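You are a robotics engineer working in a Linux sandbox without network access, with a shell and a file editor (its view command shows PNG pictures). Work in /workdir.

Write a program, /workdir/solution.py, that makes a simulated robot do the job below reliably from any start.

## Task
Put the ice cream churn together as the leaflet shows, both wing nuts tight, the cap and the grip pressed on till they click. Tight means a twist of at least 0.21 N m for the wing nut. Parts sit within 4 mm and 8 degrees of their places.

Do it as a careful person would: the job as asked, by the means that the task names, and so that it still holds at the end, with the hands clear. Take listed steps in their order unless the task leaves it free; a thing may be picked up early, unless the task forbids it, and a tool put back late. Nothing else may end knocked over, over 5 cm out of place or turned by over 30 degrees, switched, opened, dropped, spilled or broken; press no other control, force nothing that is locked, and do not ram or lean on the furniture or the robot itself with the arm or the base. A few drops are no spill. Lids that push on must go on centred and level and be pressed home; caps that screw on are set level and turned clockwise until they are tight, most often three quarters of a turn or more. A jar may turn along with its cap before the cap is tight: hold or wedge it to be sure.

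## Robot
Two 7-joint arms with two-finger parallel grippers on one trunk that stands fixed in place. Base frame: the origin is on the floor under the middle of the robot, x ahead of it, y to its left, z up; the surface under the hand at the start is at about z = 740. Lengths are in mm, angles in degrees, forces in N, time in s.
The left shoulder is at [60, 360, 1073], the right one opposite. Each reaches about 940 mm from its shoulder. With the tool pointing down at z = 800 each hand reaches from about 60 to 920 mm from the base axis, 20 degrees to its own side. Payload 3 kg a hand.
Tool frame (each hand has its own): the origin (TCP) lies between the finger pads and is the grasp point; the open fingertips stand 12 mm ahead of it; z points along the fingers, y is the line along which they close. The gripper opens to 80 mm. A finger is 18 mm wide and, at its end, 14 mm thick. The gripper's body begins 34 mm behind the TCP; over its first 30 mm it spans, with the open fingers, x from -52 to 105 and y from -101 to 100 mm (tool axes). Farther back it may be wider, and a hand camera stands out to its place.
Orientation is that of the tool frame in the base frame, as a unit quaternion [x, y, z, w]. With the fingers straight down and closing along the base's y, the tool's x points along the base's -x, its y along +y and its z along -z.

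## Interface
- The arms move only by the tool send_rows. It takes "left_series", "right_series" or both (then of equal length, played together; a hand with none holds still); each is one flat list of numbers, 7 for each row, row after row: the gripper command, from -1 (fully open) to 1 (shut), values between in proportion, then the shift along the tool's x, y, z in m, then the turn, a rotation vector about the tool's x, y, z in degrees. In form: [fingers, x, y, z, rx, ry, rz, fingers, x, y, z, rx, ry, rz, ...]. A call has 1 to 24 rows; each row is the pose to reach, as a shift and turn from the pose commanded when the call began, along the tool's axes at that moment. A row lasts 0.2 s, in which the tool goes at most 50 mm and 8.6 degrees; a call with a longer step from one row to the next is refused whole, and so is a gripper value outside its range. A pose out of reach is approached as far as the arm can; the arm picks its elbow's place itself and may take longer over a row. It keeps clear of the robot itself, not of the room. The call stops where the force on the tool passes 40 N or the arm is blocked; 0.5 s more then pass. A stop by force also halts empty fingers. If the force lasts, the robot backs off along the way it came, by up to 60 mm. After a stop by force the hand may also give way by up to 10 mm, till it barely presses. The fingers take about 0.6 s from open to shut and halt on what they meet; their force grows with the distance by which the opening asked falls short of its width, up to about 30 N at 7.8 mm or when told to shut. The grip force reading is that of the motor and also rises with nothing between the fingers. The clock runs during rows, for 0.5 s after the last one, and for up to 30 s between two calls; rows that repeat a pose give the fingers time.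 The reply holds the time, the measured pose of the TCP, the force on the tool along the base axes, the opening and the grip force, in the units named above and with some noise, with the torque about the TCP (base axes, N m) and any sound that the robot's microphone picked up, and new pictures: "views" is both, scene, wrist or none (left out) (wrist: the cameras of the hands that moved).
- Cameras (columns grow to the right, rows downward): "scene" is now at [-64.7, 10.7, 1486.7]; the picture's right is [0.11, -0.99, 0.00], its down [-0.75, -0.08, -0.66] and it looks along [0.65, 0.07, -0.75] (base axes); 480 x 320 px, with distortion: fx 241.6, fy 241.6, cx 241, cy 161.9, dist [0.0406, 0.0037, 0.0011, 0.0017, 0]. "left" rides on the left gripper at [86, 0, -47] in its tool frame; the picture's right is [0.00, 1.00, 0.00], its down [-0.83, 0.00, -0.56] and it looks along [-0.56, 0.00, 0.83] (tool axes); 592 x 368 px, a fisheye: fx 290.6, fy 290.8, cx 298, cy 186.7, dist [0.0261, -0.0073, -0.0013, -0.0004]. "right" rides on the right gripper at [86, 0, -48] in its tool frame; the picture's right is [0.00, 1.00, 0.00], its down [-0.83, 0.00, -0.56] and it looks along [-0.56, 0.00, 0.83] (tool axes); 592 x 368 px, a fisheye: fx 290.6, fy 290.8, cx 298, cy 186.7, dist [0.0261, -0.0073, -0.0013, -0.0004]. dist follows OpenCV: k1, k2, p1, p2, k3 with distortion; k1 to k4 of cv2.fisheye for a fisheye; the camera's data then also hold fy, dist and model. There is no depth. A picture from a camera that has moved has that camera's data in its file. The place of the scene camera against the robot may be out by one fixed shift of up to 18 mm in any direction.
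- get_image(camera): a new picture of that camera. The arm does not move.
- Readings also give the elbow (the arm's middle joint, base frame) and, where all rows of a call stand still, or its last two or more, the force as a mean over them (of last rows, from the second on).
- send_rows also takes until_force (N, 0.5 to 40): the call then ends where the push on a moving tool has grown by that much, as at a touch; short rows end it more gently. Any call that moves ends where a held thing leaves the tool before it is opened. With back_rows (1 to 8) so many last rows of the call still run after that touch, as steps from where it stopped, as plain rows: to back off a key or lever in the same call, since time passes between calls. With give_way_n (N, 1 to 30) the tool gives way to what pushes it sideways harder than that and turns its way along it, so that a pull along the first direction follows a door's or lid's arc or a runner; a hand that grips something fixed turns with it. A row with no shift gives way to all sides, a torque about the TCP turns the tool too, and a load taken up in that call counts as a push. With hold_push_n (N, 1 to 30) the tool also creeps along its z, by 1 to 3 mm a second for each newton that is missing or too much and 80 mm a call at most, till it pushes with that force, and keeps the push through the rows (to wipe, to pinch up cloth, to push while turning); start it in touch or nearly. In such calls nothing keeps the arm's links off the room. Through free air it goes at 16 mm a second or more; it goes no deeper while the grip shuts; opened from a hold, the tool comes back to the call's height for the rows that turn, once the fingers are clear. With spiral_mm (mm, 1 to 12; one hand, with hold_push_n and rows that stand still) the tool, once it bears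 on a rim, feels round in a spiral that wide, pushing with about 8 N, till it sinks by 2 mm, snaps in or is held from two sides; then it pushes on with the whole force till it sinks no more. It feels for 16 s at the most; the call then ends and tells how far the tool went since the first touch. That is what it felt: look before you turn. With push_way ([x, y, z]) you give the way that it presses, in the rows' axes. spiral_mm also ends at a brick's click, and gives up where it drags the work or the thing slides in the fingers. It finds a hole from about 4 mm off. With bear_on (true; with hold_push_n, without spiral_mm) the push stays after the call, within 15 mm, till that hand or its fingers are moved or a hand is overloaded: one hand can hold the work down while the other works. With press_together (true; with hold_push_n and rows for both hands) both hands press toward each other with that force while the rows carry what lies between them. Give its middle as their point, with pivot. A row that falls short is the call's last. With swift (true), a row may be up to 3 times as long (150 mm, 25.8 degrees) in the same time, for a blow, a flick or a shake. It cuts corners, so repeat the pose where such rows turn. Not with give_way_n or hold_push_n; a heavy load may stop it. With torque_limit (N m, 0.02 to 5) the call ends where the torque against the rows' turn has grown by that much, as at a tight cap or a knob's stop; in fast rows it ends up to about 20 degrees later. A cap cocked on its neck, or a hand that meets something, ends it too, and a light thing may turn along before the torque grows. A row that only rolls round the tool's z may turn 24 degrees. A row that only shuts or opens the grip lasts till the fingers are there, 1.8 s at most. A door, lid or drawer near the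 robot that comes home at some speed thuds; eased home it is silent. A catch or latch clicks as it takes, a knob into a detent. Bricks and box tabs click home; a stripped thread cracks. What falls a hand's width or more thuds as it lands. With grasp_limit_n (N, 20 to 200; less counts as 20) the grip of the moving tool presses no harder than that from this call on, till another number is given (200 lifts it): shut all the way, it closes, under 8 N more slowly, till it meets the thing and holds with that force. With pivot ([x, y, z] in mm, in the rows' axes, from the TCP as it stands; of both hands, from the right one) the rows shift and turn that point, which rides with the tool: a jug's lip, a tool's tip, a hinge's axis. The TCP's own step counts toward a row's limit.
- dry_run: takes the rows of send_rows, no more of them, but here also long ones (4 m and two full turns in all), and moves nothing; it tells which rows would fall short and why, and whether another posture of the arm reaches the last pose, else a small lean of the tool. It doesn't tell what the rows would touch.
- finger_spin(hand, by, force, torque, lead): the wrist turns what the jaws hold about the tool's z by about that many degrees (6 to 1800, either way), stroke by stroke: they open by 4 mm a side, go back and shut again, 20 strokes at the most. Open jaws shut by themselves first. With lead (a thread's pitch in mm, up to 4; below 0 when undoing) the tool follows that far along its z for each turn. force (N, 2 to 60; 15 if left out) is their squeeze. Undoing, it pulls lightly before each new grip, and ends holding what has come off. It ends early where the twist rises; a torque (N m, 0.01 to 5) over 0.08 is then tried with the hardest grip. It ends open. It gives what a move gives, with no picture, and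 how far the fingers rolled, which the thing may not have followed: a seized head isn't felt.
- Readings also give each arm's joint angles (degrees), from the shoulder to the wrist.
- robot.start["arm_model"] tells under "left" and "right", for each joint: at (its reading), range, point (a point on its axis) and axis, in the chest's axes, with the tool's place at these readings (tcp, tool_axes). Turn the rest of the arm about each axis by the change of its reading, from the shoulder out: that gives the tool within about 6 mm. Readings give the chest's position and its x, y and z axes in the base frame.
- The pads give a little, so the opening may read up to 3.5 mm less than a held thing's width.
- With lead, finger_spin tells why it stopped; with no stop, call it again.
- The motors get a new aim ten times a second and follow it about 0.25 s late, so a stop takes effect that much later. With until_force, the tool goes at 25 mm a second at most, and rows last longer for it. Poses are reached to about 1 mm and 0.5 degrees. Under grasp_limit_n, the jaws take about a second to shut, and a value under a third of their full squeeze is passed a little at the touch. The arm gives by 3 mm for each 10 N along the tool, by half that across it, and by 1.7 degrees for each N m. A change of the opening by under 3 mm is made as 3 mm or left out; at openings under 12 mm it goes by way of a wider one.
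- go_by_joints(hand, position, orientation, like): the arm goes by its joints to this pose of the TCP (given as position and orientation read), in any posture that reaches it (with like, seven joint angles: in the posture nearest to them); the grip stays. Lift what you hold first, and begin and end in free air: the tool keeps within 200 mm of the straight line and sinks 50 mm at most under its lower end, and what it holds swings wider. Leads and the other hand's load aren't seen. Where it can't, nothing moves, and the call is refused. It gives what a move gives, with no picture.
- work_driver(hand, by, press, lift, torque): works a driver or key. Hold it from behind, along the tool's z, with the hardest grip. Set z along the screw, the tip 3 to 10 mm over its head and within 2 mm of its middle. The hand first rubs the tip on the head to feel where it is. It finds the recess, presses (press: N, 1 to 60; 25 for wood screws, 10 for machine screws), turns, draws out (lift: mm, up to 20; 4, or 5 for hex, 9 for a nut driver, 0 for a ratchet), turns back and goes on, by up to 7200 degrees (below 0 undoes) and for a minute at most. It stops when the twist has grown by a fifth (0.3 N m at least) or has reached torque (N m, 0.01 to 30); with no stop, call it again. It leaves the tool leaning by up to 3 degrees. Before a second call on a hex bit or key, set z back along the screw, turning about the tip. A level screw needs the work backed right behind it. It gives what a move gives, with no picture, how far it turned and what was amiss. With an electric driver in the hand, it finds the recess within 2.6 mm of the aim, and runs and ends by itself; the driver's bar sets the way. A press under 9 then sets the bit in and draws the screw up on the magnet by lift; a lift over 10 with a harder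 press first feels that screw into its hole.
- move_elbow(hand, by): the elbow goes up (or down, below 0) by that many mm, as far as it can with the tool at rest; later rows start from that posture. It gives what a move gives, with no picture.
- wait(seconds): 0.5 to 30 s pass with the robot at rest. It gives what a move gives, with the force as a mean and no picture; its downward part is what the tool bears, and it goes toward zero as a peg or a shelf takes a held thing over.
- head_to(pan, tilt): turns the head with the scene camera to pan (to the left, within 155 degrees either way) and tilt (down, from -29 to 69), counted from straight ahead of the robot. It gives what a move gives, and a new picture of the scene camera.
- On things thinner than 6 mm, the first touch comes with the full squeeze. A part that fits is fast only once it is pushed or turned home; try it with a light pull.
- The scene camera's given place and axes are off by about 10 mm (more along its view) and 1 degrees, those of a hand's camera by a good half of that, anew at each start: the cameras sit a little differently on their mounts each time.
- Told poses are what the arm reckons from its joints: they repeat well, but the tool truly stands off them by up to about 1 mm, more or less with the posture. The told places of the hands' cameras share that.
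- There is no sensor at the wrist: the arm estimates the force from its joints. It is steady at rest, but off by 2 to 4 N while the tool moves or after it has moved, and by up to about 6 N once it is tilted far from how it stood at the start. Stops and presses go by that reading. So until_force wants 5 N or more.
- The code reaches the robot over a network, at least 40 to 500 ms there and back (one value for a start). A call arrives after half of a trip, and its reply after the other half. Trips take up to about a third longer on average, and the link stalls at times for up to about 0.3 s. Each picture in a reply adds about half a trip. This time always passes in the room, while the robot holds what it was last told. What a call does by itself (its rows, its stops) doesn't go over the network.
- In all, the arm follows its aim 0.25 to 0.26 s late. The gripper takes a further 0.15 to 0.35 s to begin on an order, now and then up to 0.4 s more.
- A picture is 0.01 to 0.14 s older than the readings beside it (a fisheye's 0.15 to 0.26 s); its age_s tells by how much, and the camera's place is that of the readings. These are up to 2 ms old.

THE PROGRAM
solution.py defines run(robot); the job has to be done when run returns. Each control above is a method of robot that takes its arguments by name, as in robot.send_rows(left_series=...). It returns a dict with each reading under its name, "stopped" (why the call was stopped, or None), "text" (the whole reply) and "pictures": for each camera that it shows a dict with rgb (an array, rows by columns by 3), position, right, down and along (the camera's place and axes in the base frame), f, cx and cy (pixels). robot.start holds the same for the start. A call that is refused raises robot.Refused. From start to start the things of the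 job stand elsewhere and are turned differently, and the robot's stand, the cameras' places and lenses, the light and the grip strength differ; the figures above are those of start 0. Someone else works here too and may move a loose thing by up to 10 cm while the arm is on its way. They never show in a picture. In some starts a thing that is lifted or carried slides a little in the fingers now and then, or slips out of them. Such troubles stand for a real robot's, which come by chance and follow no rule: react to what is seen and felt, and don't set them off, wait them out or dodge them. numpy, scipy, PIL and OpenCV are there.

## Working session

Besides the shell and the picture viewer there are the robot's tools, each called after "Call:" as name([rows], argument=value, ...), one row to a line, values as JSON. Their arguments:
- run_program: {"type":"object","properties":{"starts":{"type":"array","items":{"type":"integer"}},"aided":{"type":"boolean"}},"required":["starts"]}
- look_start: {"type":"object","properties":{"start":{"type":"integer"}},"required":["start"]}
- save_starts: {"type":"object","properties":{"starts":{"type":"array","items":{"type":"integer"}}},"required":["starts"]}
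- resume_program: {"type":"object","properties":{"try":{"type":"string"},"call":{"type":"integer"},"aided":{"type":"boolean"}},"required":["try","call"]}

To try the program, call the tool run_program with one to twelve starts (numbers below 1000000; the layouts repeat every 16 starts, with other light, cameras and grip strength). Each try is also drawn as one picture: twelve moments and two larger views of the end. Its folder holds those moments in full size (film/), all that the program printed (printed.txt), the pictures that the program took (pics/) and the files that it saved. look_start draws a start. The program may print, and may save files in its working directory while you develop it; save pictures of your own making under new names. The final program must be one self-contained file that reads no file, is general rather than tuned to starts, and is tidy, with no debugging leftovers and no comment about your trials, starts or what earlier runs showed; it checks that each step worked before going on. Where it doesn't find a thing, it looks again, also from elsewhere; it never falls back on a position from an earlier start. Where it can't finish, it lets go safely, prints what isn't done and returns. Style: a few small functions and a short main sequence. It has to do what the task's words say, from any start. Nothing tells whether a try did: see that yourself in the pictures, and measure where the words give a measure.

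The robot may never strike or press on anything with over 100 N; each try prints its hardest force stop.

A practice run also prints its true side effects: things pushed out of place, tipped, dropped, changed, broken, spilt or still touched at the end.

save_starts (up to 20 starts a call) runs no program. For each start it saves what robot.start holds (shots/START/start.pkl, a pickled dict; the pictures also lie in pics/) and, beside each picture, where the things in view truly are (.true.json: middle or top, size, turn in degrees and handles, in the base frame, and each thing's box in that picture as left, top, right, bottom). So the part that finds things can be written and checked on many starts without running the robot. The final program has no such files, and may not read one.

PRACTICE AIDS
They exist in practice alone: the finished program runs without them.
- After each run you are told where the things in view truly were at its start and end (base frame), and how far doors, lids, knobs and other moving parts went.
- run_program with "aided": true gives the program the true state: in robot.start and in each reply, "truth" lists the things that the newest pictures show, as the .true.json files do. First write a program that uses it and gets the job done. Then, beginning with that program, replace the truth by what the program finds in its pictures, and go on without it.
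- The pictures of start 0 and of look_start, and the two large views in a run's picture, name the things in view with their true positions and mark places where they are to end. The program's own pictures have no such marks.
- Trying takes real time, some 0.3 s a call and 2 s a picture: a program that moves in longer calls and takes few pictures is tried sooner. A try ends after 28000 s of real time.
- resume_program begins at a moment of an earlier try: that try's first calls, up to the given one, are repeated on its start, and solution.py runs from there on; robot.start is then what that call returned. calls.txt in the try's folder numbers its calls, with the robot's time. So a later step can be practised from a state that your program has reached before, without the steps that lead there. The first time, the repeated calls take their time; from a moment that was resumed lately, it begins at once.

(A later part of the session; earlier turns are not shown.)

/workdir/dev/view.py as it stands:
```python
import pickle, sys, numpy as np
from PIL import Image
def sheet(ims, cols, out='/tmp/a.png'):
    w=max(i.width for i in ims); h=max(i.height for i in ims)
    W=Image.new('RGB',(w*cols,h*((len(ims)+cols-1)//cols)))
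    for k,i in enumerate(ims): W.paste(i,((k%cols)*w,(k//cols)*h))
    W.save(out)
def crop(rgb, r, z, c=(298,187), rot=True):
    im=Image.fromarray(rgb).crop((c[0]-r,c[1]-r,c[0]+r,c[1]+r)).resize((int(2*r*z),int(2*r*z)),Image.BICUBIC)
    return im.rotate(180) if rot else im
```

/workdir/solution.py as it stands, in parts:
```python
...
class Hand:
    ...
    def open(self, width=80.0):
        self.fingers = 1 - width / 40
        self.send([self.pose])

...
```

Call:
run_program(starts=[0,1,2,3,4,5,6,7,8,9,10,11], aided=true)

```text
start 0: the program ran to its end; ended at 57 s after 35 calls; force stops 0; side effects: none; picture: runs/008_start0/film.png
truly, at the start (base frame, mm): churn tub middle [581.0, 138.0, 822.0], turned -175.0 degrees; cream can middle [766.0, 237.0, 792.0], turned 77.0 degrees; churn dasher middle [804.0, 447.0, 824.0], turned 100.0 degrees; can lid middle [521.0, 292.0, 752.0], turned -179.0 degrees; churn yoke middle [448.0, -64.0, 746.0], turned 175.0 degrees; bearing bush middle [465.0, 409.0, 750.0], turned -143.0 degrees; churn crank middle [624.0, -41.0, 759.0], turned 174.0 degrees; wing nut middle [777.0, 139.0, 746.0], turned -74.0 degrees; wing nut middle [475.0, -147.0, 746.0], turned 52.0 degrees; shaft cap middle [664.0, -198.0, 748.0], turned 162.0 degrees; crank grip middle [757.0, -4.0, 752.0], turned -120.0 degrees
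truly, at the end (base frame, mm): churn tub middle [581.0, 138.0, 822.0], turned -175.0 degrees; cream can middle [766.0, 237.0, 792.0], turned 77.0 degrees; churn dasher middle [804.0, 447.0, 824.0], turned 100.0 degrees; can lid middle [521.0, 292.0, 752.0], turned -179.0 degrees; churn yoke middle [448.0, -64.0, 746.0], turned 175.0 degrees; bearing bush middle [465.0, 409.0, 750.0], turned -143.0 degrees; churn crank middle [624.0, -41.0, 759.0], turned 174.0 degrees; wing nut middle [777.0, 139.0, 746.0], turned -74.0 degrees; wing nut middle [475.0, -147.0, 746.0], turned 52.0 degrees; shaft cap middle [664.0, -198.0, 748.0], turned 162.0 degrees; crank grip middle [757.0, -4.0, 752.0], turned -120.0 degrees
left 0 None [ 23.1   8.7  -0.  120.8  -0.   50.5   0. ] [ 14.    8.8   9.4 120.9  -1.7  50.5   1. ] [-0.7 -0.2 -0.1]
left 0 None [ 26.6   9.3  -1.  117.1  -5.4  55.6 -64.3] [ 11.6   9.6  14.6 117.1  -8.6  55.8 -61.8] [-0.1  0.5 -0.3]
left 0 None [ 19.4   9.3   1.  117.2   5.4  55.6  64.3] [ 16.2   9.5   4.5 116.9   4.5  55.8  65.2] [-0.  -0.3 -0.1]
left 0 None [ 23.1  -5.8  -0.  140.    0.   30.8   0. ] [ 16.6  -5.8   6.5 139.8   1.5  31.2  -1.2] [ 0.6 -0.1  0.6]
left 0 None [23.1 30.1 -0.  83.8 -0.  86.1  0. ] [18.1 30.   6.4 84.2 -2.9 85.8  1.7] [-0.5  0.2 -0.1]
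[ -4.7 -51.4 -15.2 153.3 -12.1  77.3 -11.5]
right 0 None [43.7 35.5  0.  79.9  0.  64.6 -0. ] [ 31.3  36.3  16.5  80.1 -10.7  65.1   5.5] [-0.5 -0.8  0.2]
right 0 None [40.9 37.4  0.8 74.2  4.4 70.3 66.3] [36.8 37.7  6.5 73.9  1.1 70.6 68.2] [-0.1  0.1 -0.1]
right 0 None [ 46.5  37.4  -0.8  74.2  -4.4  70.4 -66.3] [ 28.2  39.8  25.4  74.  -21.6  72.1 -58.3] [ 0.5 -0.4  0.6]
right 0 None [ 43.7  18.4   0.  107.6   0.   38.9  -0. ] [ 27.4  19.3  17.6 107.5  -9.5  39.5   6.2] [-0.5 -0.1 -0.5]
right 100 None [43.7 43.2  0.  62.2  0.  94.6 -0. ] [34.  44.5 16.1 61.4 -9.7 95.6  4.7] [0.  0.3 0.5]
[ -4.1 -51.3 -16.  153.2 -12.4  77.2 -11.5]

start 1: the program ran to its end; ended at 57 s after 35 calls; force stops 0; side effects: none; picture: runs/008_start1/film.png
truly, at the start (base frame, mm): churn tub middle [626.0, 102.0, 822.0], turned -90.0 degrees; cream can middle [689.0, 321.0, 792.0], turned -168.0 degrees; churn dasher middle [775.0, 468.0, 824.0], turned -63.0 degrees; can lid middle [525.0, 304.0, 752.0], turned 95.0 degrees; churn yoke middle [502.0, -129.0, 746.0], turned -45.0 degrees; bearing bush middle [475.0, 156.0, 750.0], turned -13.0 degrees; churn crank middle [614.0, -287.0, 759.0], turned -11.0 degrees; wing nut middle [766.0, -139.0, 746.0], turned 83.0 degrees; wing nut middle [715.0, -74.0, 746.0], turned 106.0 degrees; shaft cap middle [727.0, -225.0, 748.0], turned -30.0 degrees; crank grip middle [870.0, -275.0, 752.0], turned 155.0 degrees; leaflet middle [904.0, 175.0, 873.0], turned -86.0 degrees
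truly, at the end (base frame, mm): churn tub middle [626.0, 102.0, 822.0], turned -90.0 degrees; cream can middle [689.0, 321.0, 792.0], turned -168.0 degrees; churn dasher middle [775.0, 468.0, 824.0], turned -63.0 degrees; can lid middle [525.0, 304.0, 752.0], turned 95.0 degrees; churn yoke middle [502.0, -129.0, 746.0], turned -45.0 degrees; bearing bush middle [475.0, 156.0, 750.0], turned -13.0 degrees; churn crank middle [614.0, -287.0, 759.0], turned -11.0 degrees; wing nut middle [766.0, -139.0, 746.0], turned 83.0 degrees; wing nut middle [715.0, -74.0, 746.0], turned 106.0 degrees; shaft cap middle [727.0, -225.0, 748.0], turned -30.0 degrees; crank grip middle [870.0, -275.0, 752.0], turned 155.0 degrees
left 0 None [ 24.5  17.6  -0.  108.2  -0.   54.2   0. ] [ 16.   17.9   9.2 107.9  -3.6  54.6   2. ] [0.8 0.  0.3]
left 0 None [ 27.8  18.4  -0.9 104.2  -5.   59.4 -65. ] [ 11.4  19.3  17.2 103.9 -11.8  60.2 -60.5] [-0.4 -0.2 -0.3]
left 0 None [ 21.2  18.4   1.  104.2   5.   59.4  65. ] [ 20.4  18.5   1.8 104.1   4.8  59.4  65.1] [ 0.1 -0.3 -0.2]
left 0 None [ 24.5   2.8  -0.  129.4  -0.   32.7   0. ] [ 16.7   2.8   7.7 129.7  -0.5  32.    0.6] [0.1 0.9 0.3]
left 0 None [24.5 43.4 -0.  61.8 -0.  94.8  0. ] [20.5 43.9  6.9 61.3 -4.4 95.2  1.9] [-0.6 -1.1 -0.6]
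[ -4.5 -51.1 -15.2 152.8 -12.   77.8 -11.4]
right 0 None [39.2 37.6 -0.  76.4  0.  66.  -0. ] [ 28.2  38.4  15.3  76.6 -10.5  66.1   5.5] [ 0.3 -0.3 -0.3]
right 0 None [36.5 39.7  0.8 70.3  4.3 71.9 66.4] [33.2 40.2  5.5 69.6  1.5 72.4 67.6] [ 0.8 -0.4  0. ]
right 0 None [ 42.   39.7  -0.8  70.3  -4.4  71.9 -66.4] [ 25.7  42.   23.8  69.8 -21.4  73.9 -58.4] [ 0.1  0.  -0.1]
right 0 None [ 39.2  20.    0.  105.3   0.   39.7  -0. ] [ 24.3  20.7  16.2 105.1  -8.8  40.1   5.9] [ 0.1 -0.3  0.7]
right 100 None [39.2 46.5 -0.  56.5  0.  97.  -0. ] [31.2 47.4 14.5 56.2 -9.4 97.4  3.9] [ 0.1  0.8 -0.8]
[ -5.9 -50.8 -14.5 153.3 -11.3  77.  -12.4]

start 2: the program ran to its end; ended at 53 s after 35 calls; force stops 0; side effects: none; picture: runs/008_start2/film.png
truly, at the start (base frame, mm): churn tub middle [521.0, 21.0, 822.0], turned -177.0 degrees; cream can middle [735.0, 110.0, 792.0], turned 38.0 degrees; churn dasher middle [760.0, 243.0, 824.0], turned -149.0 degrees; can lid middle [558.0, 226.0, 752.0], turned 131.0 degrees; churn yoke middle [650.0, -248.0, 746.0], turned -85.0 degrees; bearing bush middle [730.0, 350.0, 750.0], turned 133.0 degrees; churn crank middle [772.0, -141.0, 759.0], turned -21.0 degrees; wing nut middle [470.0, -187.0, 746.0], turned -46.0 degrees; wing nut middle [731.0, -209.0, 746.0], turned -126.0 degrees; shaft cap middle [763.0, -29.0, 748.0], turned -14.0 degrees; crank grip middle [579.0, -239.0, 752.0], turned 157.0 degrees; leaflet middle [946.0, 35.0, 873.0], turned -91.0 degrees
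truly, at the end (base frame, mm): churn tub middle [521.0, 21.0, 822.0], turned -177.0 degrees; cream can middle [735.0, 110.0, 792.0], turned 38.0 degrees; churn dasher middle [760.0, 243.0, 824.0], turned -149.0 degrees; can lid middle [558.0, 226.0, 752.0], turned 131.0 degrees; churn yoke middle [650.0, -248.0, 746.0], turned -85.0 degrees; bearing bush middle [730.0, 350.0, 750.0], turned 133.0 degrees; churn crank middle [772.0, -141.0, 759.0], turned -21.0 degrees; wing nut middle [470.0, -187.0, 746.0], turned -46.0 degrees; wing nut middle [731.0, -209.0, 746.0], turned -126.0 degrees; shaft cap middle [763.0, -29.0, 748.0], turned -14.0 degrees; crank grip middle [579.0, -239.0, 752.0], turned 157.0 degrees
left 0 None [ 36.3   9.7  -0.  119.5  -0.   50.8   0. ] [ 20.5  10.1  16.3 119.4  -3.6  51.1   2.9] [-0.1  0.3 -0.2]
left 0 None [ 39.9  10.3  -1.  115.8  -5.3  55.9 -64.4] [ 17.7  11.   22.2 115.9 -11.   56.1 -60.6] [ 0.2 -0.3  0.2]
left 0 None [ 32.8  10.3   1.  115.8   5.3  55.9  64.4] [ 23.1  10.5  11.  115.8   3.5  56.   65.5] [-0.1  0.5  0.1]
left 0 None [ 36.3  -4.8   0.  138.9  -0.   30.9   0. ] [ 22.9  -5.   13.5 138.8   1.9  31.2  -1.4] [ 0.1  0.3 -0.2]
left 0 None [36.3 31.4 -0.  81.8  0.  86.8  0. ] [26.4 31.9 13.  81.9 -6.  86.9  3.8] [-0.1 -0.5 -0.1]
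[ -3.9 -51.1 -16.  152.9 -12.5  77.5 -11.3]
right 0 None [ 39.6  13.7  -0.  113.8  -0.   52.5  -0. ] [ 23.5  14.3  16.8 113.7  -5.   52.7   3.4] [ 0.1 -0.4  0.1]
right 0 None [ 36.1  14.5   1.  110.    5.2  57.6  64.7] [ 27.7  14.6  10.  110.    2.6  57.3  66.5] [0.5 0.2 0.4]
right 0 None [ 43.   14.5  -1.  110.   -5.2  57.6 -64.7] [ 19.5  15.9  24.3 109.6 -13.1  58.8 -59.6] [-0.4  0.1 -0.7]
right 0 None [ 39.6  -0.8   0.  134.   -0.   31.8  -0. ] [ 19.   -0.9  20.6 134.1   0.7  31.5  -0.4] [0.1 0.1 0.4]
right 0 None [39.6 37.1 -0.  72.4 -0.  90.5 -0. ] [ 26.9  38.5  18.4  72.2 -10.   91.1   5.5] [-0.2  0.2 -0.3]
[ -7.6 -50.3 -12.8 152.7 -10.2  77.1 -13.9]

start 3: the program ran to its end; ended at 59 s after 35 calls; force stops 0; side effects: none; picture: runs/008_start3/film.png
truly, at the start (base frame, mm): churn tub middle [715.0, 212.0, 822.0], turned -85.0 degrees; cream can middle [914.0, 255.0, 792.0], turned 168.0 degrees; churn dasher middle [795.0, 524.0, 824.0], turned -131.0 degrees; can lid middle [597.0, 453.0, 752.0], turned -2.0 degrees; churn yoke middle [571.0, -283.0, 746.0], turned -103.0 degrees; bearing bush middle [807.0, 385.0, 750.0], turned 95.0 degrees; churn crank middle [602.0, -90.0, 759.0], turned -58.0 degrees; wing nut middle [871.0, 73.0, 746.0], turned -127.0 degrees; wing nut middle [591.0, 96.0, 746.0], turned 73.0 degrees; shaft cap middle [877.0, -294.0, 748.0], turned 47.0 degrees; crank grip middle [705.0, -204.0, 752.0], turned 143.0 degrees
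truly, at the end (base frame, mm): churn tub middle [715.0, 212.0, 822.0], turned -85.0 degrees; cream can middle [914.0, 255.0, 792.0], turned 168.0 degrees; churn dasher middle [795.0, 524.0, 824.0], turned -131.0 degrees; can lid middle [597.0, 453.0, 752.0], turned -2.0 degrees; churn yoke middle [571.0, -283.0, 746.0], turned -103.0 degrees; bearing bush middle [807.0, 385.0, 750.0], turned 95.0 degrees; churn crank middle [602.0, -90.0, 759.0], turned -58.0 degrees; wing nut middle [871.0, 73.0, 746.0], turned -127.0 degrees; wing nut middle [591.0, 96.0, 746.0], turned 73.0 degrees; shaft cap middle [877.0, -294.0, 748.0], turned 47.0 degrees; crank grip middle [705.0, -204.0, 752.0], turned 143.0 degrees
left 0 None [12.7 25.9  0.  95.4 -0.  58.7  0. ] [ 8.9 26.1  4.5 95.3 -2.5 58.7  1.5] [ 0.   0.6 -0.6]
left 0 None [ 15.7  27.1  -0.8  90.9  -4.7  63.9 -65.6] [  3.6  28.1  13.9  90.2 -12.1  65.1 -61.5] [ 0.8 -0.  -0.2]
left 0 None [ 9.7 27.1  0.9 90.9  4.7 63.9 65.6] [14.2 26.9 -4.5 91.3  7.5 63.7 64.3] [-1.1 -0.3  0. ]
left 0 None [ 12.7  10.6  -0.  119.   -0.   35.4   0. ] [  9.2  10.7   3.6 118.8  -1.2  35.6   0.5] [0.3 0.5 0.3]
left 40 None [12.7 46.8  0.  56.  -0.  97.2  0. ] [10.8 47.   3.2 55.8 -1.8 97.3  1. ] [ 0.3  0.2 -0.4]
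[ -7.5 -50.4 -13.  152.9 -10.5  77.  -13.5]
right 100 None [41.1 47.8 -0.  59.1  0.  73.1  0. ] [ 32.3  48.9  15.4  58.5 -12.   73.8   5. ] [0.7 0.2 0.6]
right 120 None [39.  48.5  0.6 55.   3.3 79.9 46.6] [34.1 48.5  9.3 55.6 -3.  79.4 48.7] [ 0.7 -0.4  0.1]
right 120 None [ 43.2  48.4  -0.6  55.   -3.3  79.9 -46.6] [ 32.1  50.3  20.4  54.  -19.1  81.9 -40.5] [-0.3  0.2  0.3]
right 0 None [41.1 49.6 -0.  56.5  0.  58.8  0. ] [ 32.7  50.6  14.9  56.4 -13.   59.4   4.8] [-0.  -0.1 -0.4]
right 240 None [41.1 45.9 -0.  57.6  0.  96.5  0. ] [32.9 47.  14.8 56.8 -9.7 97.5  4.5] [-0.5 -0.3  0.6]
[ -5.1 -50.9 -15.3 153.  -11.8  77.3 -12.4]

start 4: the program ran to its end; ended at 53 s after 35 calls; force stops 0; side effects: none; picture: runs/008_start4/film.png
truly, at the start (base frame, mm): churn tub middle [560.0, 18.0, 822.0], turned -115.0 degrees; cream can middle [923.0, 301.0, 792.0], turned 103.0 degrees; churn dasher middle [805.0, 345.0, 824.0], turned 84.0 degrees; can lid middle [587.0, 355.0, 752.0], turned -158.0 degrees; churn yoke middle [554.0, -264.0, 746.0], turned 88.0 degrees; bearing bush middle [708.0, 205.0, 750.0], turned 32.0 degrees; churn crank middle [746.0, 110.0, 759.0], turned 113.0 degrees; wing nut middle [771.0, -367.0, 746.0], turned -66.0 degrees; wing nut middle [609.0, -365.0, 746.0], turned -89.0 degrees; shaft cap middle [672.0, -223.0, 748.0], turned -47.0 degrees; crank grip middle [849.0, -73.0, 752.0], turned -108.0 degrees
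truly, at the end (base frame, mm): churn tub middle [560.0, 18.0, 822.0], turned -115.0 degrees; cream can middle [923.0, 301.0, 792.0], turned 103.0 degrees; churn dasher middle [805.0, 345.0, 824.0], turned 84.0 degrees; can lid middle [587.0, 355.0, 752.0], turned -158.0 degrees; churn yoke middle [554.0, -264.0, 746.0], turned 88.0 degrees; bearing bush middle [708.0, 205.0, 750.0], turned 32.0 degrees; churn crank middle [746.0, 110.0, 759.0], turned 113.0 degrees; wing nut middle [771.0, -367.0, 746.0], turned -66.0 degrees; wing nut middle [609.0, -365.0, 746.0], turned -89.0 degrees; shaft cap middle [672.0, -223.0, 748.0], turned -47.0 degrees; crank grip middle [849.0, -73.0, 752.0], turned -108.0 degrees
left 0 None [ 34.4  14.9  -0.  112.   -0.   53.    0. ] [ 23.6  15.5  11.4 111.7  -3.6  53.6   2.2] [ 0.1 -0.1 -0.3]
left 0 None [ 37.7  15.7  -0.9 108.2  -5.1  58.1 -64.8] [ 19.2  16.4  19.  108.3 -11.4  58.5 -60.6] [-0.3  0.3  0.2]
left 0 None [ 31.   15.7   1.  108.2   5.1  58.1  64.8] [ 27.2  15.6   5.  108.4   3.9  57.8  65.8] [-0.3  0.4  0.6]
left 0 None [ 34.4   0.4   0.  132.5  -0.   32.    0. ] [ 24.2   0.6  10.2 132.5  -0.4  31.9   0.1] [ 0.3 -0.4 -0.8]
left 0 None [34.4 39.  -0.  69.2 -0.  91.7  0. ] [30.  39.2  6.5 69.2 -3.8 91.9  1.8] [-0.1  0.5 -0.4]
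[ -0.4 -52.1 -18.3 152.8 -14.8  78.4  -9. ]
right 0 None [ 37.1  18.4   0.  107.    0.   54.6  -0. ] [ 23.6  18.9  14.7 107.   -5.7  54.8   3.9] [-0.1 -0.2 -0.3]
right 0 None [ 33.8  19.2   1.  103.    5.   59.8  65.1] [ 28.6  19.3   6.7 103.    2.8  59.5  66.3] [0.3 0.1 0.4]
right 0 None [ 40.3  19.3  -0.9 103.   -5.   59.8 -65. ] [ 18.7  20.8  23.2 102.7 -14.6  60.9 -59. ] [ 0.4 -0.5  0. ]
right 0 None [ 37.1   3.6   0.  128.4   0.   33.   -0. ] [ 19.2   3.9  18.  128.2  -1.8  33.4   1.5] [-0.5  0.   0.1]
right 0 None [37.1 45.   0.  59.1  0.  95.8 -0. ] [28.1 45.9 15.5 59.1 -9.7 96.2  4.5] [-1.  -0.2 -0.6]
[ -5.9 -50.5 -14.2 152.7 -11.3  77.3 -12.8]

start 5: the program ran to its end; ended at 65 s after 35 calls; force stops 0; side effects: none; picture: runs/008_start5/film.png
truly, at the start (base frame, mm): churn tub middle [560.0, 68.0, 822.0], turned -88.0 degrees; cream can middle [748.0, 197.0, 792.0], turned -3.0 degrees; churn dasher middle [867.0, 331.0, 824.0], turned -150.0 degrees; can lid middle [490.0, 276.0, 752.0], turned 122.0 degrees; churn yoke middle [788.0, -437.0, 746.0], turned -12.0 degrees; bearing bush middle [787.0, -29.0, 750.0], turned 160.0 degrees; churn crank middle [761.0, -174.0, 759.0], turned 87.0 degrees; wing nut middle [704.0, 86.0, 746.0], turned 6.0 degrees; wing nut middle [544.0, -86.0, 746.0], turned 0.0 degrees; shaft cap middle [825.0, -256.0, 748.0], turned 11.0 degrees; crank grip middle [720.0, -274.0, 752.0], turned 37.0 degrees
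truly, at the end (base frame, mm): churn tub middle [560.0, 68.0, 822.0], turned -88.0 degrees; cream can middle [748.0, 197.0, 792.0], turned -3.0 degrees; churn dasher middle [867.0, 331.0, 824.0], turned -150.0 degrees; can lid middle [490.0, 276.0, 752.0], turned 122.0 degrees; churn yoke middle [788.0, -437.0, 746.0], turned -12.0 degrees; bearing bush middle [787.0, -29.0, 750.0], turned 160.0 degrees; churn crank middle [761.0, -174.0, 759.0], turned 87.0 degrees; wing nut middle [704.0, 86.0, 746.0], turned 6.0 degrees; wing nut middle [544.0, -86.0, 746.0], turned 0.0 degrees; shaft cap middle [825.0, -256.0, 748.0], turned 11.0 degrees; crank grip middle [720.0, -274.0, 752.0], turned 37.0 degrees
left 0 None [ 30.3  10.7  -0.  118.1  -0.   51.2  -0. ] [ 19.6  11.1  11.1 117.8  -2.3  51.4   1.3] [-0.2 -0.9 -0.4]
left 0 None [ 33.8  11.4  -1.  114.4  -5.3  56.3 -64.5] [ 16.5  11.9  17.2 114.3  -9.8  56.6 -61.3] [ 0.1 -0.4 -0.4]
left 0 None [ 26.7  11.4   1.  114.4   5.3  56.3  64.5] [ 22.2  11.3   5.8 114.4   4.   56.5  65.4] [-0.6  0.9  0.6]
left 0 None [ 30.3  -3.8  -0.  137.7  -0.   31.1  -0. ] [ 21.5  -3.9   8.8 138.    1.   30.4  -0.8] [ 0.3  0.2 -0.4]
left 0 None [30.3 32.8  0.  79.5 -0.  87.7 -0. ] [23.9 33.2  8.4 79.3 -3.9 88.1  2.5] [-0.5 -0.1 -0.4]
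[ -2.4 -51.7 -17.2 153.  -13.6  77.6 -10.5]
right 0 None [40.6 23.6  0.  99.1 -0.  57.3 -0. ] [25.7 24.4 17.  99.2 -8.1 57.3  4.9] [-0.4  0.4 -0.1]
right 0 None [37.5 24.7  0.9 94.8  4.8 62.5 65.4] [31.6 25.   7.7 94.4  1.4 62.9 67.9] [ 0.5 -0.6  0.8]
right 0 None [ 43.6  24.7  -0.9  94.7  -4.8  62.6 -65.4] [ 21.1  27.2  26.   94.  -17.9  64.6 -58. ] [0.2 0.4 0.3]
right 0 None [ 40.6   8.5  -0.  121.9  -0.   34.6  -0. ] [ 21.4   9.   19.5 122.1  -5.3  34.3   3.8] [-1.1  0.3 -0.7]
right 20 None [40.6 49.3  0.  51.7 -0.  99.   0. ] [ 32.3  50.5  16.1  51.  -11.1  99.9   4.5] [ 0.1 -0.5 -0.1]
[ -6.9 -50.2 -13.5 152.9 -10.5  76.9 -13.1]

start 6: the program ran to its end; ended at 65 s after 35 calls; force stops 0; side effects: none; picture: runs/008_start6/film.png
truly, at the start (base frame, mm): churn tub middle [624.0, -81.0, 822.0], turned -90.0 degrees; cream can middle [609.0, 250.0, 792.0], turned -107.0 degrees; churn dasher middle [840.0, 272.0, 824.0], turned -176.0 degrees; can lid middle [574.0, 378.0, 752.0], turned 38.0 degrees; churn yoke middle [426.0, -297.0, 746.0], turned -131.0 degrees; bearing bush middle [531.0, 140.0, 750.0], turned -84.0 degrees; churn crank middle [621.0, -242.0, 759.0], turned -152.0 degrees; wing nut middle [432.0, 98.0, 746.0], turned 45.0 degrees; wing nut middle [698.0, -266.0, 746.0], turned 63.0 degrees; shaft cap middle [503.0, 3.0, 748.0], turned 18.0 degrees; crank grip middle [733.0, -395.0, 752.0], turned 5.0 degrees
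truly, at the end (base frame, mm): churn tub middle [624.0, -81.0, 822.0], turned -90.0 degrees; cream can middle [609.0, 250.0, 792.0], turned -107.0 degrees; churn dasher middle [840.0, 272.0, 824.0], turned -176.0 degrees; can lid middle [574.0, 378.0, 752.0], turned 38.0 degrees; churn yoke middle [426.0, -297.0, 746.0], turned -131.0 degrees; bearing bush middle [531.0, 140.0, 750.0], turned -84.0 degrees; churn crank middle [621.0, -242.0, 759.0], turned -152.0 degrees; wing nut middle [432.0, 98.0, 746.0], turned 45.0 degrees; wing nut middle [698.0, -266.0, 746.0], turned 63.0 degrees; shaft cap middle [503.0, 3.0, 748.0], turned 18.0 degrees; crank grip middle [733.0, -395.0, 752.0], turned 5.0 degrees
left 0 None [38.  34.4 -0.  81.9 -0.  63.7 -0. ] [31.7 35.   8.1 81.  -5.  64.5  2.8] [1.6 0.3 0.2]
left 0 None [ 40.8  36.3  -0.8  76.   -4.5  69.6 -66.2] [ 28.8  37.1  15.9  76.2 -15.1  70.2 -60.8] [ 0.3  0.1 -0.1]
left 0 None [35.2 36.3  0.8 76.   4.4 69.6 66.2] [37.7 36.1 -2.7 76.3  6.9 69.7 65.3] [-0.6  0.4  0.3]
left 0 None [ 38.   17.6  -0.  108.8  -0.   38.5  -0. ] [ 31.4  17.8   7.1 108.7  -3.3  38.5   2. ] [ 0.2 -0.4  0.1]
left 80 None [38.  48.6  0.  52.9 -0.  98.5  0. ] [34.9 49.   6.2 52.4 -4.5 99.   1.8] [-0.2 -0.  -0.2]
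[  2.6 -52.9 -21.1 152.9 -16.7  78.6  -7.4]
right 0 None [ 26.3  18.7   0.  106.4   0.   54.8  -0. ] [  8.7  19.8  19.2 106.3  -7.5  55.3   4.9] [-0.3  0.4  0. ]
right 0 None [ 23.   19.6   1.  102.4   5.   60.   65.1] [ 14.5  20.1  10.5 102.1   1.2  60.2  67.4] [ 0.4 -0.3  0.2]
right 0 None [ 29.5  19.6  -0.9 102.4  -5.   60.  -65.1] [  2.9  22.1  29.1 102.2 -17.6  61.3 -56.9] [-0.1 -0.1 -0.8]
right 0 None [ 26.3   4.   -0.  127.9  -0.   33.1  -0. ] [  2.9   4.4  23.5 127.8  -3.1  33.2   2.1] [0.1 0.3 0.7]
right 0 None [26.3 45.7  0.  57.9  0.  96.4 -0. ] [ 15.5  47.6  19.2  56.8 -12.5  97.8   6. ] [-0.5 -0.5 -0.9]
[-17.1 -48.9  -5.8 153.3  -4.2  75.4 -20.2]

start 7: the program ran to its end; ended at 66 s after 35 calls; force stops 0; side effects: none; picture: runs/008_start7/film.png
truly, at the start (base frame, mm): churn tub middle [560.0, 122.0, 822.0], turned -177.0 degrees; cream can middle [700.0, 349.0, 792.0], turned 118.0 degrees; churn dasher middle [705.0, 480.0, 824.0], turned 21.0 degrees; can lid middle [355.0, 263.0, 752.0], turned -59.0 degrees; churn yoke middle [612.0, -139.0, 746.0], turned 173.0 degrees; bearing bush middle [444.0, 504.0, 750.0], turned -44.0 degrees; churn crank middle [369.0, 109.0, 759.0], turned -45.0 degrees; wing nut middle [771.0, -240.0, 746.0], turned 78.0 degrees; wing nut middle [657.0, -246.0, 746.0], turned -44.0 degrees; shaft cap middle [760.0, -72.0, 748.0], turned -19.0 degrees; crank grip middle [531.0, -19.0, 752.0], turned 3.0 degrees; rock salt packet middle [950.0, -320.0, 825.0], turned -99.0 degrees; leaflet middle [914.0, 69.0, 873.0], turned -94.0 degrees
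truly, at the end (base frame, mm): churn tub middle [560.0, 122.0, 822.0], turned -177.0 degrees; cream can middle [700.0, 349.0, 792.0], turned 118.0 degrees; churn dasher middle [705.0, 480.0, 824.0], turned 21.0 degrees; can lid middle [355.0, 263.0, 752.0], turned -59.0 degrees; churn yoke middle [612.0, -139.0, 746.0], turned 173.0 degrees; bearing bush middle [444.0, 504.0, 750.0], turned -44.0 degrees; churn crank middle [369.0, 109.0, 759.0], turned -45.0 degrees; wing nut middle [771.0, -240.0, 746.0], turned 78.0 degrees; wing nut middle [657.0, -246.0, 746.0], turned -44.0 degrees; shaft cap middle [760.0, -72.0, 748.0], turned -19.0 degrees; crank grip middle [531.0, -19.0, 752.0], turned 3.0 degrees
left 0 None [ 25.5   6.7   0.  123.5   0.   49.8   0. ] [ 16.    7.    9.5 123.3  -1.2  49.9   0.9] [0.7 0.2 0.3]
left 0 None [ 29.1   7.3  -1.  119.9  -5.5  54.9 -64.1] [ 14.4   7.6  14.1 119.7  -8.2  55.3 -62.4] [-0.3 -0.3  0.3]
left 0 None [ 21.8   7.3   1.1 119.9   5.5  54.9  64.1] [ 17.2   7.5   5.7 119.8   4.9  54.8  64.3] [0.5 0.2 0. ]
left 0 None [ 25.5  -7.9   0.  142.4   0.   30.5  -0. ] [ 19.   -8.    6.6 142.6   1.6  30.1  -1.1] [-0.2  0.4 -0.2]
left 0 None [25.5 27.6 -0.  87.8 -0.  84.6  0. ] [20.1 28.1  6.8 87.3 -3.  85.3  1.9] [-0.6 -1.1 -0.3]
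[ -3.3 -51.4 -16.5 153.2 -12.9  77.6 -11. ]
right 0 None [44.  30.1  0.  88.7  0.  61.1 -0. ] [ 29.1  31.6  18.3  88.3 -10.8  61.7   6.1] [ 1.4 -0.1  0. ]
right 0 None [41.  31.6  0.8 83.6  4.6 66.7 65.9] [35.2 32.1  8.4 83.1  0.2 67.1 68.4] [ 0.2 -0.   0.3]
right 0 None [ 46.8  31.6  -0.8  83.6  -4.6  66.7 -65.9] [ 25.1  34.3  27.5  83.6 -20.9  68.4 -56.9] [-0.3  0.1  0.3]
right 0 None [ 44.   14.2   0.  113.9   0.   36.9   0. ] [ 24.9  15.2  20.  113.6  -8.6  37.2   5.9] [0.3 0.6 0.1]
right 60 None [44.  47.9 -0.  54.1  0.  98.  -0. ] [ 34.7  49.   17.2  54.  -11.2  98.7   4.9] [-0.6 -0.1 -0.5]
[ -5.6 -50.5 -14.6 152.7 -11.3  77.1 -12.7]

start 8: the program ran to its end; ended at 55 s after 35 calls; force stops 0; side effects: none; picture: runs/008_start8/film.png
truly, at the start (base frame, mm): churn tub middle [620.0, 97.0, 822.0], turned -21.0 degrees; cream can middle [583.0, 334.0, 792.0], turned 68.0 degrees; churn dasher middle [361.0, 236.0, 824.0], turned -21.0 degrees; can lid middle [789.0, 432.0, 752.0], turned -140.0 degrees; churn yoke middle [495.0, -103.0, 746.0], turned -164.0 degrees; bearing bush middle [385.0, 332.0, 750.0], turned -90.0 degrees; churn crank middle [554.0, -232.0, 759.0], turned 72.0 degrees; wing nut middle [445.0, 205.0, 746.0], turned 139.0 degrees; wing nut middle [664.0, -118.0, 746.0], turned -98.0 degrees; shaft cap middle [854.0, -246.0, 748.0], turned -28.0 degrees; crank grip middle [654.0, -180.0, 752.0], turned 36.0 degrees
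truly, at the end (base frame, mm): churn tub middle [620.0, 97.0, 822.0], turned -21.0 degrees; cream can middle [583.0, 334.0, 792.0], turned 68.0 degrees; churn dasher middle [361.0, 236.0, 824.0], turned -21.0 degrees; can lid middle [789.0, 432.0, 752.0], turned -140.0 degrees; churn yoke middle [495.0, -103.0, 746.0], turned -164.0 degrees; bearing bush middle [385.0, 332.0, 750.0], turned -90.0 degrees; churn crank middle [554.0, -232.0, 759.0], turned 72.0 degrees; wing nut middle [445.0, 205.0, 746.0], turned 139.0 degrees; wing nut middle [664.0, -118.0, 746.0], turned -98.0 degrees; shaft cap middle [854.0, -246.0, 748.0], turned -28.0 degrees; crank grip middle [654.0, -180.0, 752.0], turned 36.0 degrees
left 0 None [ 25.2  17.   -0.  109.   -0.   54.    0. ] [ 19.2  17.3   6.4 108.7  -2.5  54.4   1.6] [ 0.3  0.3 -0.4]
left 0 None [ 28.4  17.8  -0.9 105.1  -5.   59.1 -64.9] [ 14.4  18.3  14.5 105.  -10.6  59.4 -61. ] [0.  0.  0.4]
left 0 None [ 21.8  17.8   1.  105.1   5.   59.1  65. ] [ 23.   18.1  -0.3 104.6   5.5  59.7  64.6] [-0.2 -0.3 -0.1]
left 0 None [ 25.2   2.3  -0.  130.1  -0.   32.6   0. ] [ 19.5   2.4   5.5 130.1   0.2  32.4  -0.2] [0.4 0.9 0.6]
left 0 None [25.2 42.5  0.  63.4 -0.  94.1  0. ] [23.8 42.6  2.4 63.3 -1.7 94.1  0.7] [-0.6 -0.8 -1.1]
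[ -1.3 -51.9 -17.8 152.8 -14.   78.5  -9.4]
right 0 None [39.2 35.9  0.  79.3  0.  64.8  0. ] [29.2 36.7 13.6 79.2 -9.  65.1  4.4] [ 0.1  0.3 -0.4]
right 0 None [36.4 37.8  0.8 73.5  4.4 70.6 66.3] [34.4 37.8  3.6 73.6  2.5 70.4 67.4] [ 0.1 -0.2  1. ]
right 0 None [ 42.   37.9  -0.8  73.5  -4.4  70.6 -66.3] [ 25.8  40.2  22.8  72.6 -19.9  72.7 -59.1] [0.8 0.7 0.4]
right 0 None [ 39.2  18.7  -0.  107.2   0.   39.1   0. ] [ 25.4  19.3  14.9 107.2  -7.7  39.4   5.3] [-0.5 -0.  -0.2]
right 100 None [39.2 43.7  0.  61.3  0.  95.   0. ] [30.9 44.3 13.7 61.5 -8.2 95.   3.8] [-0.2 -0.3 -0.7]
[ -3.6 -51.7 -16.  153.1 -12.9  77.4 -10.8]

start 9: the program ran to its end; ended at 59 s after 35 calls; force stops 0; side effects: none; picture: runs/008_start9/film.png
truly, at the start (base frame, mm): churn tub middle [650.0, 118.0, 822.0], turned 174.0 degrees; cream can middle [802.0, 343.0, 792.0], turned 148.0 degrees; churn dasher middle [749.0, 546.0, 824.0], turned 98.0 degrees; can lid middle [493.0, 422.0, 752.0], turned 53.0 degrees; churn yoke middle [457.0, -1.0, 746.0], turned 109.0 degrees; bearing bush middle [849.0, 134.0, 750.0], turned -8.0 degrees; churn crank middle [699.0, -128.0, 759.0], turned -20.0 degrees; wing nut middle [747.0, -40.0, 746.0], turned 147.0 degrees; wing nut middle [840.0, 0.0, 746.0], turned 84.0 degrees; shaft cap middle [776.0, -223.0, 748.0], turned -24.0 degrees; crank grip middle [604.0, -215.0, 752.0], turned -100.0 degrees
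truly, at the end (base frame, mm): churn tub middle [650.0, 118.0, 822.0], turned 174.0 degrees; cream can middle [802.0, 343.0, 792.0], turned 148.0 degrees; churn dasher middle [749.0, 546.0, 824.0], turned 98.0 degrees; can lid middle [493.0, 422.0, 752.0], turned 53.0 degrees; churn yoke middle [457.0, -1.0, 746.0], turned 109.0 degrees; bearing bush middle [849.0, 134.0, 750.0], turned -8.0 degrees; churn crank middle [699.0, -128.0, 759.0], turned -20.0 degrees; wing nut middle [747.0, -40.0, 746.0], turned 147.0 degrees; wing nut middle [840.0, 0.0, 746.0], turned 84.0 degrees; shaft cap middle [776.0, -223.0, 748.0], turned -24.0 degrees; crank grip middle [604.0, -215.0, 752.0], turned -100.0 degrees
left 0 None [ 22.3  20.2  -0.  104.3  -0.   55.5  -0. ] [ 16.4  20.2   6.4 104.4  -2.9  55.2   1.8] [1.  0.6 0.2]
left 0 None [ 25.5  21.1  -0.9 100.2  -4.9  60.7 -65.2] [ 11.2  21.8  15.2 100.  -11.3  61.3 -61.3] [ 0.3 -0.1  0.5]
left 0 None [ 19.1  21.1   0.9 100.2   4.9  60.7  65.2] [ 21.2  21.1  -1.3 100.1   5.6  60.9  64.8] [-0.1 -0.3  0.4]
left 0 None [ 22.3   5.3   0.  126.2  -0.   33.5  -0. ] [ 16.7   5.5   5.6 125.8  -0.6  34.1   0.3] [ 0.1 -0.3  0. ]
left 0 None [22.3 49.2 -0.  51.9  0.  99.  -0. ] [19.7 48.7  4.8 52.8 -3.1 98.5  1.5] [-0.6  0.8 -0.1]
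[ -3.9 -51.2 -16.2 153.  -12.7  77.2 -11.6]
right 0 None [39.  44.8  0.  64.3 -0.  70.9  0. ] [31.4 45.5 12.1 63.9 -8.9 71.6  3.8] [ 0.  -0.3  0.1]
right 0 None [36.4 48.3  0.8 55.7  4.1 77.9 67. ] [35.4 48.2  2.6 55.8  2.6 77.6 67.6] [0.5 0.4 0.2]
right 0 None [ 41.6  48.3  -0.7  55.7  -4.2  77.9 -67. ] [ 30.5  49.7  19.7  55.3 -19.8  79.6 -61.2] [-0.1 -0.5  0.4]
right 0 None [39.  24.9 -0.  97.7 -0.  42.3  0. ] [28.1 25.4 12.4 97.7 -7.5 42.5  4.5] [-0.1  0.4  0.4]
right 120 None [39.  49.9  0.  50.7 -0.  99.4  0. ] [ 33.5  50.6  11.   50.1  -7.6 100.2   2.9] [-0.2  0.1 -0.4]
[ -4.7 -51.5 -15.  153.3 -12.1  77.4 -11. ]

start 10: the program ran to its end; ended at 55 s after 35 calls; force stops 0; side effects: none; picture: runs/008_start10/film.png
truly, at the start (base frame, mm): churn tub middle [619.0, 113.0, 822.0], turned -81.0 degrees; cream can middle [779.0, 7.0, 792.0], turned 100.0 degrees; churn dasher middle [769.0, 345.0, 824.0], turned 71.0 degrees; can lid middle [456.0, 266.0, 752.0], turned 85.0 degrees; churn yoke middle [456.0, -108.0, 746.0], turned 95.0 degrees; bearing bush middle [800.0, 170.0, 750.0], turned 42.0 degrees; churn crank middle [463.0, 69.0, 759.0], turned -7.0 degrees; wing nut middle [671.0, -199.0, 746.0], turned 69.0 degrees; wing nut middle [558.0, -84.0, 746.0], turned -94.0 degrees; crank grip middle [810.0, -158.0, 752.0], turned 119.0 degrees
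truly, at the end (base frame, mm): churn tub middle [619.0, 113.0, 822.0], turned -81.0 degrees; cream can middle [779.0, 7.0, 792.0], turned 100.0 degrees; churn dasher middle [769.0, 345.0, 824.0], turned 71.0 degrees; can lid middle [456.0, 266.0, 752.0], turned 85.0 degrees; churn yoke middle [456.0, -108.0, 746.0], turned 95.0 degrees; bearing bush middle [800.0, 170.0, 750.0], turned 42.0 degrees; churn crank middle [463.0, 69.0, 759.0], turned -7.0 degrees; wing nut middle [671.0, -199.0, 746.0], turned 69.0 degrees; wing nut middle [558.0, -84.0, 746.0], turned -94.0 degrees; shaft cap middle [747.0, 145.0, 748.0], turned 47.0 degrees; crank grip middle [810.0, -158.0, 752.0], turned 119.0 degrees
left 0 None [ 23.8  15.8   0.  110.8   0.   53.4  -0. ] [ 15.3  16.1   9.1 110.6  -3.1  53.5   2.2] [0.6 0.1 0.1]
left 0 None [ 27.2  16.6  -0.9 106.9  -5.1  58.6 -64.9] [ 10.9  17.1  16.7 107.  -11.2  58.6 -61. ] [-0.3 -0.2 -0.4]
left 0 None [ 20.5  16.6   1.  106.8   5.1  58.6  64.9] [ 19.5  16.7   2.1 106.6   4.7  59.   65.3] [-0.3 -0.   0.5]
left 0 None [ 23.8   1.1   0.  131.6   0.   32.3  -0. ] [ 16.4   1.3   7.4 131.5  -0.3  32.2  -0.1] [ 0.3  0.6 -0.5]
left 0 None [23.8 40.4  0.  66.9 -0.  92.7 -0. ] [19.4 40.4  6.7 67.2 -3.7 92.5  1.7] [-0.5  0.3 -0.4]
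[ -4.8 -51.2 -15.3 153.2 -11.9  77.2 -11.8]
right 0 None [40.2 38.  -0.  75.7 -0.  66.3 -0. ] [33.1 38.5 10.  75.5 -6.8 66.6  3.3] [0.  1.1 1.2]
right 0 None [37.5 40.2  0.8 69.5  4.3 72.2 66.5] [37.8 39.9  0.4 69.9  4.6 72.  66.3] [-0.4 -0.6  0.5]
right 0 None [ 43.   40.2  -0.8  69.5  -4.4  72.2 -66.5] [ 29.5  41.8  19.6  69.3 -18.4  73.5 -60.1] [ 0.3  0.2 -1.3]
right 0 None [ 40.2  20.3   0.  104.8  -0.   39.9  -0. ] [ 29.2  20.6  11.9 105.   -6.   39.6   4.1] [ 0.3 -0.2  0.7]
right 100 None [40.2 47.1 -0.  55.4  0.  97.4  0. ] [34.5 47.2 10.5 56.1 -7.3 97.3  2.9] [-0.8 -0.1 -0.6]
[ -0.9 -51.8 -17.7 152.8 -14.5  78.2  -9. ]

start 11: the program ran to its end; ended at 62 s after 35 calls; force stops 0; side effects: none; picture: runs/008_start11/film.png
truly, at the start (base frame, mm): churn tub middle [500.0, 122.0, 822.0], turned -4.0 degrees; cream can middle [585.0, 359.0, 792.0], turned -135.0 degrees; churn dasher middle [426.0, 281.0, 824.0], turned 160.0 degrees; can lid middle [419.0, 423.0, 752.0], turned -153.0 degrees; churn yoke middle [454.0, -241.0, 746.0], turned -142.0 degrees; bearing bush middle [513.0, -13.0, 750.0], turned -162.0 degrees; churn crank middle [672.0, -113.0, 759.0], turned 71.0 degrees; wing nut middle [604.0, -287.0, 746.0], turned 78.0 degrees; wing nut middle [680.0, 106.0, 746.0], turned 53.0 degrees; shaft cap middle [695.0, -41.0, 748.0], turned 49.0 degrees; crank grip middle [595.0, -97.0, 752.0], turned 167.0 degrees
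truly, at the end (base frame, mm): churn tub middle [500.0, 122.0, 822.0], turned -4.0 degrees; cream can middle [585.0, 359.0, 792.0], turned -135.0 degrees; churn dasher middle [426.0, 281.0, 824.0], turned 160.0 degrees; can lid middle [419.0, 423.0, 752.0], turned -153.0 degrees; churn yoke middle [454.0, -241.0, 746.0], turned -142.0 degrees; bearing bush middle [513.0, -13.0, 750.0], turned -162.0 degrees; churn crank middle [672.0, -113.0, 759.0], turned 71.0 degrees; wing nut middle [604.0, -287.0, 746.0], turned 78.0 degrees; wing nut middle [680.0, 106.0, 746.0], turned 53.0 degrees; shaft cap middle [695.0, -41.0, 748.0], turned 49.0 degrees; crank grip middle [595.0, -97.0, 752.0], turned 167.0 degrees
left 0 None [ 28.4  -1.6  -0.  134.2  -0.   47.4  -0. ] [ 18.9  -1.7   9.4 134.2   0.4  47.4  -0.7] [0.4 0.7 0.4]
left 0 None [ 32.1  -1.1  -0.8 130.7  -5.8  52.5 -63.5] [ 20.9  -1.2  10.4 130.8  -5.7  52.4 -63.5] [0.2 0.1 0.2]
left 0 None [ 24.7  -1.1   0.8 130.7   5.8  52.5  63.5] [ 16.2  -1.2   9.3 130.7   5.9  52.7  63.5] [-0.3  0.1 -0.1]
left 0 None [ 28.4 -17.1  -0.  151.9  -0.   30.2  -0. ] [ 23.2 -17.1   5.5 151.8   3.4  30.2  -2.4] [-0.1 -0.3  0.2]
left 0 None [ 28.4  17.9   0.  102.6  -0.   79.5  -0. ] [ 22.6  18.    6.5 102.7  -2.   79.3   1.5] [ 0.3 -0.1 -0.7]
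[ -1.2 -51.9 -17.8 153.  -14.5  78.1  -9.2]
right 0 None [ 47.6  22.7   0.  100.5  -0.   56.8  -0. ] [ 36.9  23.3  12.1 100.1  -5.7  57.4   3.5] [0.5 0.1 0.5]
right 0 None [44.5 23.7  0.9 96.2  4.8 62.  65.4] [44.2 23.6  1.2 96.4  4.6 61.8 65.6] [0.2 0.1 0.2]
right 0 None [ 50.7  23.7  -0.9  96.2  -4.8  62.  -65.4] [ 32.8  24.9  20.   96.  -14.4  63.1 -59.6] [ 0.1 -0.5  0.3]
right 0 None [ 47.6   7.7   0.  123.   -0.   34.3  -0. ] [ 33.7   8.   14.  122.8  -2.8  34.6   1.9] [ 0.4 -0.1  0.2]
right 20 None [47.6 47.2 -0.  55.3 -0.  97.5 -0. ] [41.2 47.5 11.9 55.7 -8.1 97.4  3.6] [-0.8  0.5 -1. ]
[  2.9 -52.8 -20.7 152.6 -16.8  79.1  -6.7]
```

```bash
cd /workdir/dev
python3 -c "
from view import *
ims=[]
for s,k in ((3,0),(3,1),(3,2),(9,3),(2,1),(7,3)):
    o=pickle.load(open(f'../runs/008_start{s}/over.pkl','rb'))
    ims.append(Image.fromarray(o['over'][k]['pic']['rgb']).rotate(180))
sheet(ims,3)
"
```

```text
(no output)
```

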